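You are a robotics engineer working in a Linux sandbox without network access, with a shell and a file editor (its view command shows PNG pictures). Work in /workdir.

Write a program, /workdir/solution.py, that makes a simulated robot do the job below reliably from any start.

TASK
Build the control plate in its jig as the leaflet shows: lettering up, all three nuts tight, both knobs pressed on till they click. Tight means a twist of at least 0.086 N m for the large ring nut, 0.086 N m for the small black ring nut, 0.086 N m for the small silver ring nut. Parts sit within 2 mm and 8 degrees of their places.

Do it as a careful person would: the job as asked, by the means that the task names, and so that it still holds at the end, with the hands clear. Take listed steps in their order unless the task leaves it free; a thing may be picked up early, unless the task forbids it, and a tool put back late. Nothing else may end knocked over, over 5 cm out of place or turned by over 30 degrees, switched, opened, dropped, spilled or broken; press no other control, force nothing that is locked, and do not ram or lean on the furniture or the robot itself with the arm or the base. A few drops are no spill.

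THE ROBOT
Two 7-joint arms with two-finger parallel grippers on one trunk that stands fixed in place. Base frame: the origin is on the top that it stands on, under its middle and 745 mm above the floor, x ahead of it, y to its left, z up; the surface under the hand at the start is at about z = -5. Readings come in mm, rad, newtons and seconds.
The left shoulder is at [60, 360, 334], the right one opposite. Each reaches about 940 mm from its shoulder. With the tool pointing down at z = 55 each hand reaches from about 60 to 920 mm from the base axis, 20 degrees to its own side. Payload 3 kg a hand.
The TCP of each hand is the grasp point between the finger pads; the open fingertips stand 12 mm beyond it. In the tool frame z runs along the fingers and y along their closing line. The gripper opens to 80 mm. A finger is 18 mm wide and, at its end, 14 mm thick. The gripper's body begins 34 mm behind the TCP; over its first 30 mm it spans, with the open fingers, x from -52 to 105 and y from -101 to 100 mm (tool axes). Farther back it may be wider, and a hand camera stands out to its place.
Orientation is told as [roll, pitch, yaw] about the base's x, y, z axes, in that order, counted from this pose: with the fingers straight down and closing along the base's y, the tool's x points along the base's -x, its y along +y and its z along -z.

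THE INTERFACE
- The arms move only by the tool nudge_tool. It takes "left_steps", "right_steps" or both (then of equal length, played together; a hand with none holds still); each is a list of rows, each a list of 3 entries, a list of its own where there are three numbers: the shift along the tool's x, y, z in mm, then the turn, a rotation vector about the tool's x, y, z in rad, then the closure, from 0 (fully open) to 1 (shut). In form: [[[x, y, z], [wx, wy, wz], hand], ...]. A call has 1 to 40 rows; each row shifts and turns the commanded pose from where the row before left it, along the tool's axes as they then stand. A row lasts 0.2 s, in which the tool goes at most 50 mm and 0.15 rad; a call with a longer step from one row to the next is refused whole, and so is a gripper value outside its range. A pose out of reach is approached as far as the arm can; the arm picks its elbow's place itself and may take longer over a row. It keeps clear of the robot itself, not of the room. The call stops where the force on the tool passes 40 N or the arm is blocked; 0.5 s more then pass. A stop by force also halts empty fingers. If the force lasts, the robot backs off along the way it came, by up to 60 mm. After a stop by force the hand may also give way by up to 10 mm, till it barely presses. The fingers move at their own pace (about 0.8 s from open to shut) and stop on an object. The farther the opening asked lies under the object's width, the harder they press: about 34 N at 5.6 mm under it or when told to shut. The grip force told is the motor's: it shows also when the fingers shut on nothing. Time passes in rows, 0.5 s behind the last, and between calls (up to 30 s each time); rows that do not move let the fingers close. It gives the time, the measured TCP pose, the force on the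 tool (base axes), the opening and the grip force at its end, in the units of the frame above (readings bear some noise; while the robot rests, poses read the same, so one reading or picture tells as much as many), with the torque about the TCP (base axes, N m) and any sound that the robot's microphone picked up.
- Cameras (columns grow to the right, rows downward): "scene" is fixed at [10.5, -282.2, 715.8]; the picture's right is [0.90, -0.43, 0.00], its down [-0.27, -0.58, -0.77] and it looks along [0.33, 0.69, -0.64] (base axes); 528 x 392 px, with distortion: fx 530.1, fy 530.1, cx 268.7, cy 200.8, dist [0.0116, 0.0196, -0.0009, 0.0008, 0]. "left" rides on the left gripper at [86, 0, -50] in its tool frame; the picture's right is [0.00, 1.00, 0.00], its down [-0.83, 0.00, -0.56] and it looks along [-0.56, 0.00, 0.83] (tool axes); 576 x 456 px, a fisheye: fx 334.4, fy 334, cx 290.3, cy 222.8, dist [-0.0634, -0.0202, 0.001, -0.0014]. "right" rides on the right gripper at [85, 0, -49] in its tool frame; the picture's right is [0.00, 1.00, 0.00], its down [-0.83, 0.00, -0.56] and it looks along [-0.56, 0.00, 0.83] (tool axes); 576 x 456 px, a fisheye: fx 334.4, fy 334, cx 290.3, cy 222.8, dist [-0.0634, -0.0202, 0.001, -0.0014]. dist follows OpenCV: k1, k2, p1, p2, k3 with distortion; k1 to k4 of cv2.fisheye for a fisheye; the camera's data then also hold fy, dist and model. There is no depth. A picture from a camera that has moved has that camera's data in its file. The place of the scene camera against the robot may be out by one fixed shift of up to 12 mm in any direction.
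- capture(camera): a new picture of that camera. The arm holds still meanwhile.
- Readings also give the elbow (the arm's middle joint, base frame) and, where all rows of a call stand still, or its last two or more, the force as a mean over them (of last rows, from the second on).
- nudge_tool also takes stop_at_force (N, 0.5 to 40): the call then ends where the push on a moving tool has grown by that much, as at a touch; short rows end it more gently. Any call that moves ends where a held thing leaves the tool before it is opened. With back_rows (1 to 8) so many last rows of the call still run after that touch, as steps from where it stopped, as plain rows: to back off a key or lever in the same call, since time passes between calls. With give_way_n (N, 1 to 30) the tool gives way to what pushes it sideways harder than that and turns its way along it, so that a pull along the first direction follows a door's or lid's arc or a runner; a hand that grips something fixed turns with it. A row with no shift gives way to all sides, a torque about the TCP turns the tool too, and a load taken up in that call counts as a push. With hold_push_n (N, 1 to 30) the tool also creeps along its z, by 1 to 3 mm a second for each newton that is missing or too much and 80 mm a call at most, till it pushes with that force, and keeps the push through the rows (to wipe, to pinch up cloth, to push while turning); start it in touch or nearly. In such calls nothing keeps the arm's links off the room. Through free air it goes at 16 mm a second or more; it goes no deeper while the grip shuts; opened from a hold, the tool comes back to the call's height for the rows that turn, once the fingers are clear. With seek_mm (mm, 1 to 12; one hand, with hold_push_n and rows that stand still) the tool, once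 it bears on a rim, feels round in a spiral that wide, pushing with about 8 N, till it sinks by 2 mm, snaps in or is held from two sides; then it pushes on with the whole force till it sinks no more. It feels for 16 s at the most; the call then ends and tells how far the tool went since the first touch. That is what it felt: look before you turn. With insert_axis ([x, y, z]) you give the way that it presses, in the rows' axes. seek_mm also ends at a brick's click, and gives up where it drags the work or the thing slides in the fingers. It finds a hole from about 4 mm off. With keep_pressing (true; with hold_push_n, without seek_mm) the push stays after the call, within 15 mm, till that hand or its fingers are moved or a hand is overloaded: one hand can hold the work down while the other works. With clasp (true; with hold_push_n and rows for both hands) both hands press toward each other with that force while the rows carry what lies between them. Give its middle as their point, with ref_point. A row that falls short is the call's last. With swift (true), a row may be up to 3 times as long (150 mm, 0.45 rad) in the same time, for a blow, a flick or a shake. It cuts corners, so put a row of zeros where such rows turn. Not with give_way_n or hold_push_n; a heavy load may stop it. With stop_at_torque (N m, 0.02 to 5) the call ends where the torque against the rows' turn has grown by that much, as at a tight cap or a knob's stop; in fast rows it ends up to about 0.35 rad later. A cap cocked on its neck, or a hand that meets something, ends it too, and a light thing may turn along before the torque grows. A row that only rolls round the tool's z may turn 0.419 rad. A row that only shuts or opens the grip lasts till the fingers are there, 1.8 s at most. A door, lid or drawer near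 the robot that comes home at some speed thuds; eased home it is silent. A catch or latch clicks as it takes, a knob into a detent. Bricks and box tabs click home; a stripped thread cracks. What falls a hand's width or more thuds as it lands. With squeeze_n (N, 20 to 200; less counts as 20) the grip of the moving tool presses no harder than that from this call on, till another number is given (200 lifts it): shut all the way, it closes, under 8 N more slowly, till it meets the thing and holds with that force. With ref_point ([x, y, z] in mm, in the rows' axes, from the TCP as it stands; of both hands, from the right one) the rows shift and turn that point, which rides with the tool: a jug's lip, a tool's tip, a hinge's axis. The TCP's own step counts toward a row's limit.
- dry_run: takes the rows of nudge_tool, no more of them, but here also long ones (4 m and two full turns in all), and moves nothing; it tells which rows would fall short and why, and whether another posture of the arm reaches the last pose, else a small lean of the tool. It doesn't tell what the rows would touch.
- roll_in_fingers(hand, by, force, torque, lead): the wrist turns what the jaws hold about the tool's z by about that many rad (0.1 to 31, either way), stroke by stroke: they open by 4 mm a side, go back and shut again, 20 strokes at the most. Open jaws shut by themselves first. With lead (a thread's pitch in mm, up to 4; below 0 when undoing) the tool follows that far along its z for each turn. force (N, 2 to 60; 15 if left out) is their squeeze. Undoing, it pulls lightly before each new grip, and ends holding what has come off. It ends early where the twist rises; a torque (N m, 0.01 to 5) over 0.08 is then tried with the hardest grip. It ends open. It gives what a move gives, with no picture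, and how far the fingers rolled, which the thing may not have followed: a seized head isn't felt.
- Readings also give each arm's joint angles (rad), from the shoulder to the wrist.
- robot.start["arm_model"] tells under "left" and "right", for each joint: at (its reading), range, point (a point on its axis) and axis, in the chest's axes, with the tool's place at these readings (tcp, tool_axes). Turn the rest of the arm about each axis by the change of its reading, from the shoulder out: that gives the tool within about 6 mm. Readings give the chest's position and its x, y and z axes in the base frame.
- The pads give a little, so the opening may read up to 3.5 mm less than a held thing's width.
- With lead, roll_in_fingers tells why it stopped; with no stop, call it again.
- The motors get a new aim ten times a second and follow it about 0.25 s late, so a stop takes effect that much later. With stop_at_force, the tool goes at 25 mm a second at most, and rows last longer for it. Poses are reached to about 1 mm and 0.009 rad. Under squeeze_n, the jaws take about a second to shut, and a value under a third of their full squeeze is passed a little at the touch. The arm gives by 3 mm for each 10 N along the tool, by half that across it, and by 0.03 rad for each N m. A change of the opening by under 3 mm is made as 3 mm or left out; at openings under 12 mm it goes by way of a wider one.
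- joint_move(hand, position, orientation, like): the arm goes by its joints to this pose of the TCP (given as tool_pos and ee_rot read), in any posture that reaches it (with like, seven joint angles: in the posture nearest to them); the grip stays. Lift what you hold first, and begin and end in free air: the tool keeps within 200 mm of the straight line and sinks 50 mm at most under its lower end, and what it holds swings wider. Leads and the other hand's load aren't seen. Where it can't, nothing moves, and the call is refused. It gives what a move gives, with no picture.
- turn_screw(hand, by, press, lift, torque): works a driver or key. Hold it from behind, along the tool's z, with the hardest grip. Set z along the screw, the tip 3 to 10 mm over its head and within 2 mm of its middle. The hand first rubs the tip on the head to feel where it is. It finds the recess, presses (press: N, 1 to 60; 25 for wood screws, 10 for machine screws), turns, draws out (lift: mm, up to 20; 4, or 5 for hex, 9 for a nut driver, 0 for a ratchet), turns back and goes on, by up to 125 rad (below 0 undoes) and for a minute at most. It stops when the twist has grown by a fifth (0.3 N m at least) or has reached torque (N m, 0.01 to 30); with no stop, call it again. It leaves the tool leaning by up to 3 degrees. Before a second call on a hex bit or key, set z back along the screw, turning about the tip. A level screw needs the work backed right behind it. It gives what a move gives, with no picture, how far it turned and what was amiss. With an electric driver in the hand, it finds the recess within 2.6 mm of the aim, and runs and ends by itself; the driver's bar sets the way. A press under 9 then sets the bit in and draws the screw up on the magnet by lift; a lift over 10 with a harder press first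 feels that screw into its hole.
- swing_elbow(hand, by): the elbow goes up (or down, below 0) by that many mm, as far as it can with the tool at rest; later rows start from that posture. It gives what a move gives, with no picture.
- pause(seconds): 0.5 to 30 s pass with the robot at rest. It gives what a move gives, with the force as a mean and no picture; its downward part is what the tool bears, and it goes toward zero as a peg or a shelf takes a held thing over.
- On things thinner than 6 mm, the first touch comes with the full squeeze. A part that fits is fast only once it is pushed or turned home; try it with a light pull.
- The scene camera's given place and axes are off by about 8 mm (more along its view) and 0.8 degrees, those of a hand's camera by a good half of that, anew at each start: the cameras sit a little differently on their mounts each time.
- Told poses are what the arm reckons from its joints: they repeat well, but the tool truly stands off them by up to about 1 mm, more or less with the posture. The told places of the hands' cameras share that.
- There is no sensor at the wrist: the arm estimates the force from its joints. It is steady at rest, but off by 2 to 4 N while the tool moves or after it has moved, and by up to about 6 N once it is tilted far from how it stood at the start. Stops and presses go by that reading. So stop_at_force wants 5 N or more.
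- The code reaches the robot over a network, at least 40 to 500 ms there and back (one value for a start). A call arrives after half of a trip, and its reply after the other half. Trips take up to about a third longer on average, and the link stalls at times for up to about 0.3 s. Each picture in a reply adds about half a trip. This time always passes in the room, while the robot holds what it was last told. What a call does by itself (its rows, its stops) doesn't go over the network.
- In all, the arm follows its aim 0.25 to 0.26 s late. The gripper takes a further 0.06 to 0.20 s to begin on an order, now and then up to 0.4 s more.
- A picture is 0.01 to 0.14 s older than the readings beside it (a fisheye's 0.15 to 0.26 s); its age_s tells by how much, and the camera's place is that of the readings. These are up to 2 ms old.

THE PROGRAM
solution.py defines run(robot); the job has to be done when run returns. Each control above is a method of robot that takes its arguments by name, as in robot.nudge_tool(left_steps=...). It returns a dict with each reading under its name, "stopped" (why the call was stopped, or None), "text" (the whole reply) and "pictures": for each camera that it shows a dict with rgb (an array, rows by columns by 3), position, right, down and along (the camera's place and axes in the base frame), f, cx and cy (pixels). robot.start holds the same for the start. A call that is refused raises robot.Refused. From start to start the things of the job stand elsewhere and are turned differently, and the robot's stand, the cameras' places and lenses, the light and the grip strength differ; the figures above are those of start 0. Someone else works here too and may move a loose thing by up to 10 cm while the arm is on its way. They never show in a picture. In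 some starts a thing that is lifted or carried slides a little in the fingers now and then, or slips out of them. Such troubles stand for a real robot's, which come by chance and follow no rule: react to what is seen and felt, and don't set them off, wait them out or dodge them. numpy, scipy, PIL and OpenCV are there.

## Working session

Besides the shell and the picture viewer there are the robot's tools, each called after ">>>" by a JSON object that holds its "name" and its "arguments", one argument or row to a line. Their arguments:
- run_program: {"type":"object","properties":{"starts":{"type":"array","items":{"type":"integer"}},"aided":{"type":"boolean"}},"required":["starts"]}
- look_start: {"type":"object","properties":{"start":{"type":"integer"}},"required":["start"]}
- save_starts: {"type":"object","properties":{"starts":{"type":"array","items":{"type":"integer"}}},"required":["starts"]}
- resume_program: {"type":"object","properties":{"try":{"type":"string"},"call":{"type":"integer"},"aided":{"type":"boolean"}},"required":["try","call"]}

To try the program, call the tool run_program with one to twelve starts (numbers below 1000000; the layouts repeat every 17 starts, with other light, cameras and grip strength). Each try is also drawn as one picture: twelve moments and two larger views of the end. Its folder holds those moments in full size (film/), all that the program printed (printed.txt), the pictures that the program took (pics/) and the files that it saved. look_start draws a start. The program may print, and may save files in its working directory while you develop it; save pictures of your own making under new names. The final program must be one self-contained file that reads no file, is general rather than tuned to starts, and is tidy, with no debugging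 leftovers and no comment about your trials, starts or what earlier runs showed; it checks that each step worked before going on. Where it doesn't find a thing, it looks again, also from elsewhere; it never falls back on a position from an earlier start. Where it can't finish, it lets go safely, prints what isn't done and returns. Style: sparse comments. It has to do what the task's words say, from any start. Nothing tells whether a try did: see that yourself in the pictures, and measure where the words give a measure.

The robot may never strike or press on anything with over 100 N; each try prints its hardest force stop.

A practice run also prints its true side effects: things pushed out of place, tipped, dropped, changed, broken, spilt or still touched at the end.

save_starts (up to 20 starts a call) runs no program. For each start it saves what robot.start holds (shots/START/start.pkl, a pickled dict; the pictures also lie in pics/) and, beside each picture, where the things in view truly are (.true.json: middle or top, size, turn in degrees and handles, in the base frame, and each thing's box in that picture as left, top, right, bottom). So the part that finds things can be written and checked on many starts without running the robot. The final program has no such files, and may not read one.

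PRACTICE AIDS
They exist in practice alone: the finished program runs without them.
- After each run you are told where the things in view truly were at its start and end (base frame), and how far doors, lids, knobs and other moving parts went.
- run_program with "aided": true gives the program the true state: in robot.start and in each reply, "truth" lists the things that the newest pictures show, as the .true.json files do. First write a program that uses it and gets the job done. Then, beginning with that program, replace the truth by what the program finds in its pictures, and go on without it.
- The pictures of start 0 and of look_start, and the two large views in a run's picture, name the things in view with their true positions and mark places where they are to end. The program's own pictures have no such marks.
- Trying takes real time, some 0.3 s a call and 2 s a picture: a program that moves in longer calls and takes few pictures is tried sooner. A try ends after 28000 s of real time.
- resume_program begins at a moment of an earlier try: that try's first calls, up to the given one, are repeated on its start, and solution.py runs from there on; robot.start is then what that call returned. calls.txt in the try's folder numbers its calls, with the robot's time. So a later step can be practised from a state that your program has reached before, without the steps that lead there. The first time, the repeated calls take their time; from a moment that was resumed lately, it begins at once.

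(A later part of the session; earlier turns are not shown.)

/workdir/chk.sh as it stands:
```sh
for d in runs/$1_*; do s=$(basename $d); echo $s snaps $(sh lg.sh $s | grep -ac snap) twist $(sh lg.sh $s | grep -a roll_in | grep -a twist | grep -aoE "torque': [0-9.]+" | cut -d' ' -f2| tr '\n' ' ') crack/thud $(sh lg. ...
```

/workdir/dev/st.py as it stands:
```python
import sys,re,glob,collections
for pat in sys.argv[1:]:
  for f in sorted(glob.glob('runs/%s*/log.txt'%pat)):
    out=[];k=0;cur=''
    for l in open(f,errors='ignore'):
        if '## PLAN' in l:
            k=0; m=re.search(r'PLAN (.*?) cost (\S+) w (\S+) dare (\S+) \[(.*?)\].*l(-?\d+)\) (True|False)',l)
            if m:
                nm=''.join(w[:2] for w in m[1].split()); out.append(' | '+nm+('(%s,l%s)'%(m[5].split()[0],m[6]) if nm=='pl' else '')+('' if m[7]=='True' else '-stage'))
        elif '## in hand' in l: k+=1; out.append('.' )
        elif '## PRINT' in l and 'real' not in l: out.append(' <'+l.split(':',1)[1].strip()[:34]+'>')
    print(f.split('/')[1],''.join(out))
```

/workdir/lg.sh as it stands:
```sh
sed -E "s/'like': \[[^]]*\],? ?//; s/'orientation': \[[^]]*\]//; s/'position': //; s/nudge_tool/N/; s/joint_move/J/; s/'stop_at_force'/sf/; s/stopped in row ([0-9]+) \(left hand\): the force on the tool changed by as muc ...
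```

```bash
cd /workdir && sh chk.sh 049 2>&1 | tail -60; python3 dev/st.py 049 2>&1 | tail -30; ls runs | tail -15; wc -l src/*.py
```

```text
049_start100 snaps 2 twist 0.12 0.12 0.12 0.12 0.12 0.12 crack/thud 0
049_start49 snaps 2 twist 0.12 0.12 0.12 0.12 0.12 0.12 crack/thud 0
049_start5110 snaps 2 twist 0.12 0.12 0.12 0.12 0.12 0.12 crack/thud 0
049_start5111 snaps 2 twist 0.12 0.12 0.12 0.12 0.12 0.12 crack/thud 0
049_start66 snaps 2 twist 0.12 0.12 0.12 0.12 0.12 0.12 crack/thud 0
049_start900001 snaps 2 twist 0.12 0.12 0.12 0.12 0.12 0.12 crack/thud 0
049_start900002 snaps 2 twist 0.12 0.12 0.12 0.12 0.12 0.12 crack/thud 0
049_start900004 snaps 2 twist 0.12 0.12 0.12 0.12 0.12 0.12 crack/thud 0
049_start900011 snaps 2 twist 0.12 0.12 0.12 0.12 0.12 0.12 crack/thud 0
049_start900013 snaps 2 twist 0.12 0.12 0.12 0.12 0.12 0.12 crack/thud 0
049_start900015 snaps 2 twist 0.12 0.12 0.12 0.12 0.12 0.12 crack/thud 0
049_start900016 snaps 2 twist 0.12 0.12 0.12 0.12 0.12 0.12 crack/thud 0
049_start100  | tosw. | blpo-stage. | blpo. | grpo. | pl(-44.,l-0). | lanu. | blnu. | sinu. <a straight move fell short.> | blkn. | crkn.
049_start49  | tosw. | blpo-stage. | blpo-stage. | blpo <a part slipped in the fingers.> | blpo. <a straight move is out of reach.> | blpo. | grpo. | pl(-44.,l-0). | lanu. | blnu. | sinu. | blkn.. | crkn.
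049_start5110  | tosw. | blpo. | grpo. | pl(0.,l0). | lanu. | blnu. | sinu. | blkn.. | crkn.
049_start5111  | tosw. | blpo. | grpo. | pl(0.,l0). | lanu. | blnu. <the fingers met something beside t> | sinu. | blkn. | crkn.
049_start66  | tosw. | blpo. | grpo. | pl(0.,l-0). | lanu. | blnu. | sinu. | blkn.. | crkn..
049_start900001  | tosw. | blpo. | grpo. | pl(0.,l-0). | lanu. | blnu. | sinu. | blkn. | crkn.
049_start900002  | tosw-stage. | tosw. | blpo. | grpo-stage. | grpo-stage. | grpo. | pl(65.,l-20).... <a straight move is out of reach.> | pl(65.,l20). | lanu. | blnu. | sinu. | blkn.. | crkn.
049_start900004  | tosw. | blpo-stage. | blpo. <a straight move is out of reach.> | blpo. | grpo-stage. | grpo. | pl(-54.,l-0). | lanu <a part slipped in the fingers.> | lanu. | blnu. | sinu. | blkn. | crkn.
049_start900011  | tosw. | blpo. | grpo. | pl(0.,l0). | lanu. | blnu. | sinu. | blkn. | crkn <a part slipped in the fingers.> | crkn-stage. | crkn <the cream knob is not where it was> | crkn <a part slipped in the fingers.> | crkn.
049_start900013  | tosw. | blpo. | grpo.. | pl(0.,l-0). | lanu. | blnu. | sinu. | blkn.. | crkn.
049_start900015  | tosw. | blpo... | grpo. | pl(44.,l-0). | lanu. | blnu. | sinu. | blkn. | crkn <a part slipped in the fingers.> | crkn-stage. | crkn.
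049_start900016  | tosw-stage <a straight move is out of reach.> | tosw-stage. | tosw. | blpo. | grpo. | pl(60.,l-20).. | lanu.. | blnu. | sinu. | blkn. | crkn.
046_start263
046_start264
046_start270
049_start100
049_start49
049_start5110
049_start5111
049_start66
049_start900001
049_start900002
049_start900004
049_start900011
049_start900013
049_start900015
049_start900016
  337 src/p1.py
  219 src/p2.py
  177 src/p3.py
  213 src/p4.py
  228 src/p5.py
  199 src/p6.py
  488 src/p7.py
 1861 total
```

```bash
cd /workdir && for s in 5110 5111; do echo == $s; grep -a -n -i "force" runs/049_start$s/calls.txt | head; sh lg.sh 049_start$s | grep -a -n -i -B3 -A3 "passed\|overload\|40 N" | cut -c1-220 | head -60; done
```

```text
== 5110
27-34 N {sf: 12,'l': (4,[-2.4,0.0,-13.8],[0.0,0.0,0.0],1.0)} ->t 97.1 p [258.9,476.1,48.8] [0.0,-0.174,1.569] F [0.6,1.4,0.2] T 0.0 w 12.2 26.2 q [0.52,0.28,-0.52,2.88,2.18,-0.05,-0.59]
28-36 N {sf: 12,'l': (16,[25.1,-30.2,-47.1],[0.0,-0.0,0.001],1.0)} ->t 101.9 p [288.5,442.3,89.7] [0.0,-0.176,1.567] F [0.9,0.8,-1.0] T 0.05 w 12.2 26.5 q [-0.16,0.13,0.19,2.77,2.45,-0.32,-0.88]
29-38 N {sf: 12,'l': (11,[34.4,-24.8,-6.6],[0.0,0.0,0.001],1.0)} ->t 104.9 p [314.2,407.2,90.6] [0.0,-0.176,1.567] F [0.1,1.7,0.5] T 0.05 w 12.2 26.8 q [-0.1,0.18,0.25,2.69,2.5,-0.37,-0.82]
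30:40 N {sf: 12,'l': (11,[41.5,-12.3,-7.5],[0.0,-0.0,0.001],1.0)} ->t 107.9 p [325.2,365.2,90.5] [0.002,-0.176,1.567] F [1.4,2.1,-0.7] T 0.09 w 12.2 26.7 q [-0.01,0.22,0.3,2.64,2.53,-0.41,-0.71]
31-42 N {sf: 12,'l': (11,[41.2,4.2,-7.5],[0.001,-0.0,0.002],1.0)} ->t 110.8 p [321.7,323.7,90.9] [0.0,-0.176,1.558] F [0.8,2.8,1.4] T 0.04 w 12.2 27.1 q [0.09,0.23,0.35,2.62,2.55,-0.44,-0.6]
32-44 N {sf: 12,'l': (11,[40.3,13.6,-7.2],[0.0,-0.0,-0.002],1.0)} ->t 113.8 p [307.7,282.4,92.5] [0.0,-0.176,1.558] F [0.9,1.0,0.1] T 0.06 w 12.2 25.9 q [0.19,0.24,0.4,2.61,2.58,-0.47,-0.48]
33-46 N {sf: 12,'l': (8,[5.4,0.1,30.6],[-0.0,-0.0,-0.002],1.0)} ->t 116.2 p [307.8,282.3,60.7] [0.0,-0.174,1.567] F [1.0,1.1,0.7] T 0.08 w 12.2 26.5 q [0.3,0.33,0.32,2.62,2.45,-0.39,-0.31]
--
192-235 N {sf: 7,'l': (19,[-0.1,0.3,22.2],[0.001,-0.001,-0.0],0.61)} ->t 398.3 p [308.7,283.0,60.8] [0.002,0.002,2.096] F [0.6,3.1,1.9] T 0.02 w 31.5 0.1 q [-0.47,0.38,1.01,2.74,2.09,-0.37,0.47]
193-238 N {'squeeze_n': 25,'l': (2,[0,0,0],[0,0,0],1.0)} ->t 400.3 p [308.7,283.1,60.8] [0.002,0.0,2.096] F [0.6,3.1,1.9] T 0.02 w 17.7 22.1 q [-0.47,0.38,1.01,2.74,2.09,-0.37,0.47]
194-239 N {'hold_push_n': 4,'ref_point': [0,0,0],'l': (7,[0,0,0],[0.0,0.0,1.3],1.0)} ->t 402.3 p [307.9,282.9,60.6] [0.0,0.002,0.792] F [0.7,1.8,3.8] T 0.07 w 17.7 21.8 q [-0.7,0.56,1.23,2.8,1.8,-0.54,-0.57]
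195:240 N {'squeeze_n': 200,'l': (2,[0,0,0],[0,0,0],0.61)} ->t 403.6 p [307.9,282.9,60.6] [0.0,0.002,0.792] F [1.5,2.1,0.3] T 0.08 w 31.6 0.1 q [-0.7,0.56,1.23,2.8,1.8,-0.54,-0.57]
196-242 N {sf: 12,'l': (11,[-0.3,-0.2,-0.8],[0.001,-0.002,-1.302],0.61)} ->t 406.5 p [308.3,282.7,61.1] [-0.005,0.0,2.098] F [1.2,2.0,0.2] T -0.08 w 31.6 0.0 q [-0.34,0.34,0.87,2.71,2.23,-0.33,0.34]
197-245 N {'squeeze_n': 25,'l': (2,[0,0,0],[0,0,0],1.0)} ->t 408.7 p [308.2,282.8,61.0] [-0.005,0.0,2.094] F [1.3,2.5,0.5] T -0.1 w 17.3 22.1 q [-0.34,0.34,0.87,2.71,2.23,-0.33,0.34]
198-246 N {'hold_push_n': 4,'ref_point': [0,0,0],'l': (7,[0,0,0],[0.0,0.0,1.3],1.0)} ->t 410.7 p [307.8,282.9,61.0] [-0.002,-0.001,0.796] F [1.2,2.6,1.6] T 0.07 w 17.3 22.0 q [-0.62,0.47,1.17,2.79,1.89,-0.46,-0.62]
--
568-933 N {sf: 6,'l': (3,[0.2,-0.0,2.8],[0.001,-0.002,-0.001],1.0)} ->t 1765.3 p [310.1,230.1,81.3] [0.0,-0.064,2.873] F [0.7,0.7,1.0] T 0.06 w 18.7 21.9 q [-0.71,-0.27,1.45,2.98,0.88,0.39,-3.53]
569-935 N {sf: 6,'l': (2,[0.1,-0.1,2.3],[0.001,-0.002,-0.001],1.0)} ->t 1766.4 p [310.0,230.4,78.6] [-0.002,-0.07,2.882] F [1.2,1.4,0.6] T 0.1 w 18.7 21.6 q [-0.75,-0.25,1.49,2.98,0.86,0.37,-3.51]
570-937 N {sf: 6,'l': (16,[1.3,0.1,19.0],[0.0,0.0,0.003],1.0)} ->t 1767.9 p [310.3,230.5,76.1] [-0.002,-0.07,2.882] F [0.5,1.5,2.6] T 0.0 w 18.7 21.6 q [-0.79,-0.23,1.52,2.98,0.84,0.35,-3.5] TOUCH 4
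571:938 N {'hold_push_n': 8,'seek_mm': 2,'insert_axis': [0.07,0.002,0.998],'l': (3,[0,0,0],[0,0,0],1.0)} ->t 1777.0 p [308.6,232.1,61.3] [0.002,-0.021,2.873] F [-1.3,2.1,6.1] T 0.0 w 18.9 22.6 q [-1.43,-0.09,2.12,3.02,0.
572-   ## put black knob [-1.5,-0.7,-6.4,2.6,-0.9,-0.1]
573-939 N {'squeeze_n': 200,'l': (2,[0,0,0],[0,0,0],0.59)} ->t 1778.6 p [308.6,232.1,61.3] [0.002,-0.021,2.873] F [-0.3,1.7,1.3] T 0.02 w 33.0 0.1 q [-1.43,-0.09,2.12,3.02,0.7,0.13,-3.42]
574-941 N {sf: 12,'l': (6,[0.0,-0.0,-23.0],[0.0,0.0,0.0],0.59)} ->t 1780.5 p [309.0,231.6,83.2] [0.002,-0.021,2.873] F [1.6,1.3,0.1] T -0.01 w 33.0 0.1 q [-0.56,-0.21,1.3,3.02,0.82,0.29,-3.49]
--
616-   ## seen cream knob c989 0.71 [305.8 180.6  52.9] yaw -90.4 tilt 0.2 
617-991 N {sf: 12,'l': (4,[-0.1,-0.3,12.1],[0.0,0.0,-0.001],1.0)} ->t 1843.7 p [305.5,180.5,93.2] [0.0,0.002,-0.265] F [0.7,2.4,2.3] T 0.01 w 0.0 34.7 q [-0.59,-0.43,1.53,2.92,1.1,0.48,-0.38]
618-993 N {sf: 7,'l': (12,[-0.1,0.1,14.1],[0.0,-0.001,-0.001],1.0)} ->t 1846.6 p [305.8,180.9,83.1] [0.0,0.0,-0.257] F [-0.2,0.7,2.2] T 0.01 w 0.0 34.6 q [-0.7,-0.38,1.65,2.92,1.12,0.42,-0.39] TOUCH 11
619:994 N {'hold_push_n': 20,'l': (8,[0,0,0],[0,0,0],1.0)} ->t 1847.7 p [306.3,180.8,81.6] [0.0,0.002,-0.257] F [0.3,2.0,3.0] T -0.02 w 0.2 0.1 q [-0.72,-0.38,1.66,2.91,1.12,0.42,-0.39] heard: snap stopped in row 3 (left
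620-995 N {'l': (3,[0.0,0.0,-12.0],[0.0,0.0,0.0],1.0)} ->t 1848.9 p [306.3,180.6,93.4] [0.0,0.002,-0.257] F [-0.3,1.2,-0.3] T -0.11 w 0.0 0.1 q [-0.6,-0.42,1.53,2.92,1.09,0.48,-0.36]
621-997 N {sf: 12,'l': (3,[0.5,-0.1,-11.5],[-0.0,-0.002,0.005],1.0)} ->t 1850.2 p [306.0,180.7,105.2] [0.0,0.002,-0.257] F [0.9,2.0,0.2] T -0.11 w 0.0 0.1 q [-0.49,-0.48,1.43,2.93,1.07,0.55,-0.35]
622-   ## BUILT cream knob 
== 5111
29-35 J {[304.744,367.098,103.132],} ->t 129.7 p [304.6,367.1,103.3] [-0.154,-0.129,1.257] F [1.7,-0.4,0.6] T 0.17 w 26.3 0.0 q [-0.26,-0.02,0.55,2.85,2.52,-0.19,-1.0]
30-36 J {[260.859,460.278,105.651],} ->t 131.3 p [260.8,460.6,105.5] [-0.005,-0.173,1.559] F [1.5,-0.3,0.4] T 0.13 w 26.3 0.0 q [-0.43,0.03,0.34,2.83,2.53,-0.32,-1.08]
31-38 N {sf: 12,'l': (4,[6.9,13.3,-1.3],[-0.002,-0.001,0.0],0.68)} ->t 133.5 p [247.7,454.0,105.6] [0.004,-0.173,1.557] F [1.2,-0.7,0.3] T 0.17 w 26.3 0.1 q [-0.41,0.0,0.35,2.87,2.55,-0.31,-1.07]
32:40 N {sf: 12,'l': (6,[3.9,0.1,21.2],[0.001,-0.001,-0.001],0.68)} ->t 136.0 p [247.9,453.4,84.2] [0.005,-0.171,1.557] F [1.5,-0.5,1.2] T 0.15 w 26.3 0.1 q [-0.3,0.07,0.35,2.93,2.24,-0.25,-0.65]
33-41 J {[247.623,453.506,84.124],} ->t 137.5 p [247.9,453.4,84.5] [0.005,-0.173,1.557] F [1.5,-0.6,1.3] T 0.15 w 26.3 0.1 q [-0.3,0.07,0.35,2.93,2.24,-0.25,-0.65]
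34-42 J {[247.623,453.506,84.124],} ->t 139.4 p [248.0,453.1,84.3] [0.004,-0.173,1.557] F [1.3,-0.1,-0.2] T 0.16 w 26.3 0.1 q [0.13,0.08,-0.12,2.9,2.36,-0.23,-0.8]
35-43 J {[247.623,453.506,84.124],} ->t 140.8 p [247.7,453.2,84.1] [0.004,-0.173,1.557] F [1.2,0.1,-0.1] T 0.17 w 26.3 0.1 q [0.13,0.08,-0.12,2.9,2.36,-0.23,-0.8]
--
357-533 roll_in_fingers {'by': 1.3,'force': 15,'torque': 0.12,'lead': 0.75} ->t 1070.8 p [295.2,217.0,67.4] [0.0,-0.005,-1.302] F [1.4,-0.2,-0.8] T 0.02 w 22.9 0.1 q [-0.95,-0.11,1.76,3.03,0.88,0.14,-1.36] fingers rolled
358-535 N {sf: 12,'l': (11,[-0.1,0.1,0.7],[-0.003,0.004,-1.302],0.71)} ->t 1074.3 p [295.8,216.9,67.0] [0.002,-0.003,0.004] F [2.1,0.2,1.1] T 0.14 w 22.9 0.1 q [-0.83,-0.38,1.77,2.96,1.31,0.38,-0.34]
359-538 roll_in_fingers {'by': 1.3,'force': 15,'torque': 0.12,'lead': 0.75} ->t 1082.7 p [295.1,216.8,66.6] [0.004,0.002,-1.298] F [2.1,-1.0,-0.6] T 0.2 w 22.9 0.1 q [-0.99,-0.1,1.79,3.03,0.82,0.13,-1.31] fingers rolled:
360:540 N {sf: 12,'l': (10,[-0.1,0.3,0.0],[0.005,0.001,-1.298],0.71)} ->t 1086.0 p [295.3,217.0,66.3] [0.0,-0.001,0.003] F [1.8,-0.6,0.9] T 0.15 w 22.9 0.0 q [-0.85,-0.36,1.78,2.96,1.3,0.36,-0.33]
361-543 roll_in_fingers {'by': 1.3,'force': 15,'torque': 0.12,'lead': 0.75} ->t 1094.3 p [295.0,217.0,66.1] [-0.002,0.002,-1.299] F [0.5,-1.4,0.0] T 0.08 w 22.8 0.1 q [-1.02,-0.09,1.81,3.03,0.8,0.13,-1.3] fingers rolled:
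362-545 N {sf: 12,'l': (10,[-0.3,0.2,-0.3],[-0.0,-0.003,-1.299],0.71)} ->t 1097.6 p [295.6,216.9,66.7] [-0.002,0.0,0.0] F [1.6,-1.3,0.5] T 0.11 w 22.8 0.0 q [-0.84,-0.39,1.77,2.96,1.32,0.39,-0.35]
363-548 roll_in_fingers {'by': 1.3,'force': 15,'torque': 0.12,'lead': 0.75} ->t 1106.2 p [295.2,216.7,66.2] [0.0,-0.002,-1.302] F [1.3,0.0,0.3] T 0.15 w 22.9 0.1 q [-1.02,-0.1,1.82,3.03,0.83,0.13,-1.32] fingers rolled: 1
--
407-633 roll_in_fingers {'by': 1.3,'force': 15,'torque': 0.12,'lead': 0.75} ->t 1291.5 p [295.3,216.4,64.2] [0.0,0.002,-1.299] F [2.2,-1.9,-0.3] T 0.1 w 22.9 0.1 q [-1.09,-0.13,1.93,3.01,0.95,0.15,-1.4] fingers rolled: 1
408-635 N {sf: 12,'l': (10,[0.4,0.5,-0.1],[0.001,-0.002,-1.299],0.71)} ->t 1294.8 p [295.6,217.6,64.0] [-0.003,-0.004,0.003] F [0.8,0.2,0.5] T 0.18 w 22.9 0.0 q [-0.87,-0.38,1.81,2.95,1.35,0.38,-0.37]
409-638 roll_in_fingers {'by': 1.3,'force': 15,'torque': 0.12,'lead': 0.75} ->t 1303.4 p [295.9,217.2,63.8] [0.005,-0.003,-1.298] F [1.3,-0.8,-0.4] T 0.2 w 24.1 0.1 q [-1.09,-0.15,1.95,3.0,1.05,0.16,-1.48] fingers rolled
410:640 N {sf: 12,'l': (10,[0.3,-0.4,-0.3],[0.002,0.006,-1.298],0.7)} ->t 1306.8 p [294.9,216.9,64.2] [0.0,0.0,0.0] F [2.0,-1.3,0.1] T 0.03 w 24.1 0.1 q [-0.87,-0.38,1.8,2.95,1.33,0.38,-0.36]
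411-643 roll_in_fingers {'by': 1.3,'force': 15,'torque': 0.12,'lead': 0.75} ->t 1315.4 p [295.1,217.4,63.8] [0.0,0.002,-1.302] F [2.3,-0.5,0.1] T 0.22 w 22.9 0.1 q [-1.08,-0.14,1.92,3.0,0.98,0.16,-1.43] fingers rolled: 1
412-645 N {sf: 12,'l': (11,[-0.3,-0.1,-1.9],[0.001,-0.002,-1.302],0.71)} ->t 1318.9 p [295.9,217.2,66.1] [-0.003,0.002,0.002] F [1.8,-0.7,-0.4] T 0.15 w 22.9 0.1 q [-0.84,-0.37,1.78,2.96,1.31,0.38,-0.35]
413-647 N {sf: 12,'l': (6,[0.2,-0.1,-21.8],[-0.001,-0.001,0.001],0.71)} ->t 1321.4 p [295.4,217.2,87.6] [-0.003,0.0,-0.002] F [1.5,-0.4,-1.0] T 0.0 w 22.9 0.0 q [-0.57,-0.45,1.49,3.0,1.21,0.48,-0.26]
--
468-   ## put silver nut [0.4,0.0,5.7,0.0,-0.0,0.3]
469-737 N {'hold_push_n': 4,'ref_point': [0.143,0.044,0.0],'l': (7,[0,0,0],[0.0,0.0,1.3],1.0)} ->t 1501.3 p [294.2,164.2,67.9] [-0.002,-0.002,-2.632] F [-1.4,-0.5,3.2] T 0.09 w 14.0 23.8 q [-0.89,-0.3,1.89,2.9,1.12,0.33,
470-738 N {'squeeze_n': 200,'l': (2,[0,0,0],[0,0,0],0.66)} ->t 1502.8 p [294.4,164.2,67.9] [-0.002,-0.002,-2.623] F [2.3,-0.4,0.7] T 0.11 w 27.0 0.1 q [-0.89,-0.3,1.89,2.9,1.12,0.33,-2.7]
471:740 N {sf: 12,'l': (6,[-0.0,-0.0,-20.0],[0.0,0.0,0.0],0.66)} ->t 1505.4 p [294.6,163.1,87.7] [-0.002,-0.002,-2.623] F [2.0,-0.4,-0.9] T -0.01 w 27.0 0.1 q [-0.58,-0.34,1.57,2.92,1.02,0.4,-2.62]
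472-   ## jig [0.7,0.7,0.5,-0.0,0.0,-0.1] 0.95
473-   ## over_seat silver nut score 0.86 proud 5.2
474-   ## seen silver nut c741 0.86 [294.5 164.1  54.6] yaw -90.8 tilt 0.1 
--
524-833 roll_in_fingers {'by': 1.3,'force': 15,'torque': 0.12,'lead': 0.75} ->t 1687.3 p [295.0,164.1,65.8] [-0.004,0.0,-2.869] F [1.3,-0.6,-1.3] T 0.19 w 22.9 0.0 q [-1.25,-0.12,2.14,2.96,0.67,0.16,-2.64] fingers rolled
525-835 N {sf: 12,'l': (10,[-0.1,0.3,0.6],[-0.003,-0.003,-1.298],0.71)} ->t 1690.6 p [294.8,164.5,65.6] [0.0,0.0,-1.569] F [2.6,-1.0,-1.4] T 0.09 w 22.9 0.1 q [-1.0,-0.24,1.98,2.91,1.03,0.26,-1.59]
526-838 roll_in_fingers {'by': 1.3,'force': 15,'torque': 0.12,'lead': 0.75} ->t 1698.9 p [294.8,164.6,65.2] [0.0,-0.003,-2.874] F [2.2,-0.6,-0.6] T 0.1 w 22.9 0.0 q [-1.29,-0.12,2.18,2.95,0.7,0.16,-2.67] fingers rolled: 
527:840 N {sf: 12,'l': (11,[-0.3,0.8,0.2],[-0.002,0.003,-1.303],0.71)} ->t 1702.4 p [296.0,162.8,65.2] [0.004,-0.004,-1.573] F [2.0,-1.1,-0.7] T 0.06 w 22.9 0.0 q [-1.03,-0.24,2.01,2.9,1.04,0.25,-1.61]
528-843 roll_in_fingers {'by': 1.3,'force': 15,'torque': 0.12,'lead': 0.75} ->t 1710.7 p [293.9,164.4,65.3] [0.002,0.003,-2.868] F [1.7,-0.6,-1.2] T 0.12 w 22.8 0.2 q [-1.28,-0.12,2.18,2.96,0.7,0.15,-2.66] fingers rolled
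529-845 N {sf: 12,'l': (10,[0.4,1.3,0.4],[0.004,-0.001,-1.297],0.71)} ->t 1714.0 p [294.9,163.8,65.0] [0.0,-0.002,-1.573] F [2.1,-1.5,-0.1] T 0.0 w 22.8 0.0 q [-1.02,-0.24,2.0,2.91,1.03,0.25,-1.6]
530-848 roll_in_fingers {'by': 1.3,'force': 15,'torque': 0.12,'lead': 0.75} ->t 1722.3 p [294.4,164.6,65.5] [0.0,-0.002,-2.874] F [2.1,-0.7,-0.8] T 0.04 w 22.8 0.0 q [-1.28,-0.12,2.18,2.96,0.69,0.16,-2.66] fingers rolled
--
574-   ## seen silver nut c938 0.71 [295.2 163.8  49.7] yaw -90.8 tilt 0.3 
575-   ## BUILT silver nut 
576-   ## PLAN black knob cost 1.3 w 19.5 dare 0 [ 0.  0. 15.] (333 46 34 y164 l-0) (295 217 72 y164 l-0) True [ 0.  0. 44.] tilt 0
577:940 N {sf: 12,'l': (5,[-0.0,-0.0,-18.4],[0.0,0.0,0.0],0.71)} ->t 1936.7 p [295.0,163.6,104.4] [-0.002,-0.002,-1.571] F [3.1,-0.5,-0.3] T 0.08 w 22.9 0.1 q [-0.41,-0.41,1.39,2.94,0.99,0.48,-1.55]
578-941 J {[299.211,95.032,106.109],} ->t 1939.9 p [299.0,95.0,106.6] [-0.11,-0.042,-2.52] F [2.1,0.6,-0.1] T 0.03 w 22.9 0.0 q [-0.39,-0.04,1.24,2.79,0.14,0.48,-1.8]
579-942 J {[332.55,46.307,104.27],} ->t 1942.1 p [332.5,46.2,103.9] [-0.002,0.002,2.866] F [2.0,-1.3,-0.2] T 0.13 w 22.9 0.0 q [-0.45,0.33,1.18,2.63,-0.71,0.48,-2.05]
580-943 N {'squeeze_n': 200,'l': (2,[0,0,0],[0,0,0],0.59)} ->t 1943.6 p [332.4,46.2,103.9] [-0.001,0.002,2.867] F [1.9,-1.4,-0.3] T 0.12 w 32.9 0.1 q [-0.45,0.33,1.18,2.63,-0.71,0.48,-2.05]
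--
669-   ## seen cream knob c1052 0.8 [294.8 164.1  58.2] yaw -90.8 tilt 0.1 
670-1054 N {sf: 12,'l': (3,[-0.2,0.0,11.5],[-0.002,-0.002,0.003],1.0)} ->t 2106.4 p [295.1,164.2,98.3] [-0.003,0.003,-1.305] F [1.8,0.0,0.7] T 0.13 w 0.0 31.0 q [-1.65,0.17,2.19,2.99,-0.51,0.29,-0.27]
671-1056 N {sf: 7,'l': (12,[-0.0,-0.1,14.1],[-0.001,-0.001,0.002],1.0)} ->t 2109.9 p [295.4,163.8,88.3] [0.005,-0.005,-1.307] F [1.7,-0.2,1.9] T 0.03 w 0.0 30.9 q [-1.58,0.11,2.14,3.0,-0.43,0.22,-0.32] TOUCH 11
672:1057 N {'hold_push_n': 20,'l': (8,[0,0,0],[0,0,0],1.0)} ->t 2111.3 p [296.2,162.3,87.9] [0.002,0.002,-1.314] F [1.8,-1.2,1.7] T -0.01 w 0.1 0.2 q [-1.55,0.1,2.12,2.99,-0.41,0.22,-0.34] heard: snap stopped in row 3 (l
673-1058 N {'l': (3,[0.0,0.0,-12.0],[0.0,0.0,0.0],1.0)} ->t 2112.9 p [296.9,163.5,98.8] [0.004,0.0,-1.312] F [1.9,-1.3,-0.4] T 0.01 w 0.0 0.1 q [-1.64,0.18,2.17,2.99,-0.53,0.29,-0.26]
674-1060 N {sf: 12,'l': (3,[1.1,-1.9,-11.4],[0.004,0.0,-0.003],1.0)} ->t 2114.8 p [294.5,164.4,110.6] [0.003,-0.004,-1.304] F [1.9,0.7,-0.2] T -0.05 w 0.0 0.0 q [-1.7,0.25,2.22,2.99,-0.61,0.36,-0.2]
675-   ## BUILT cream knob 
```

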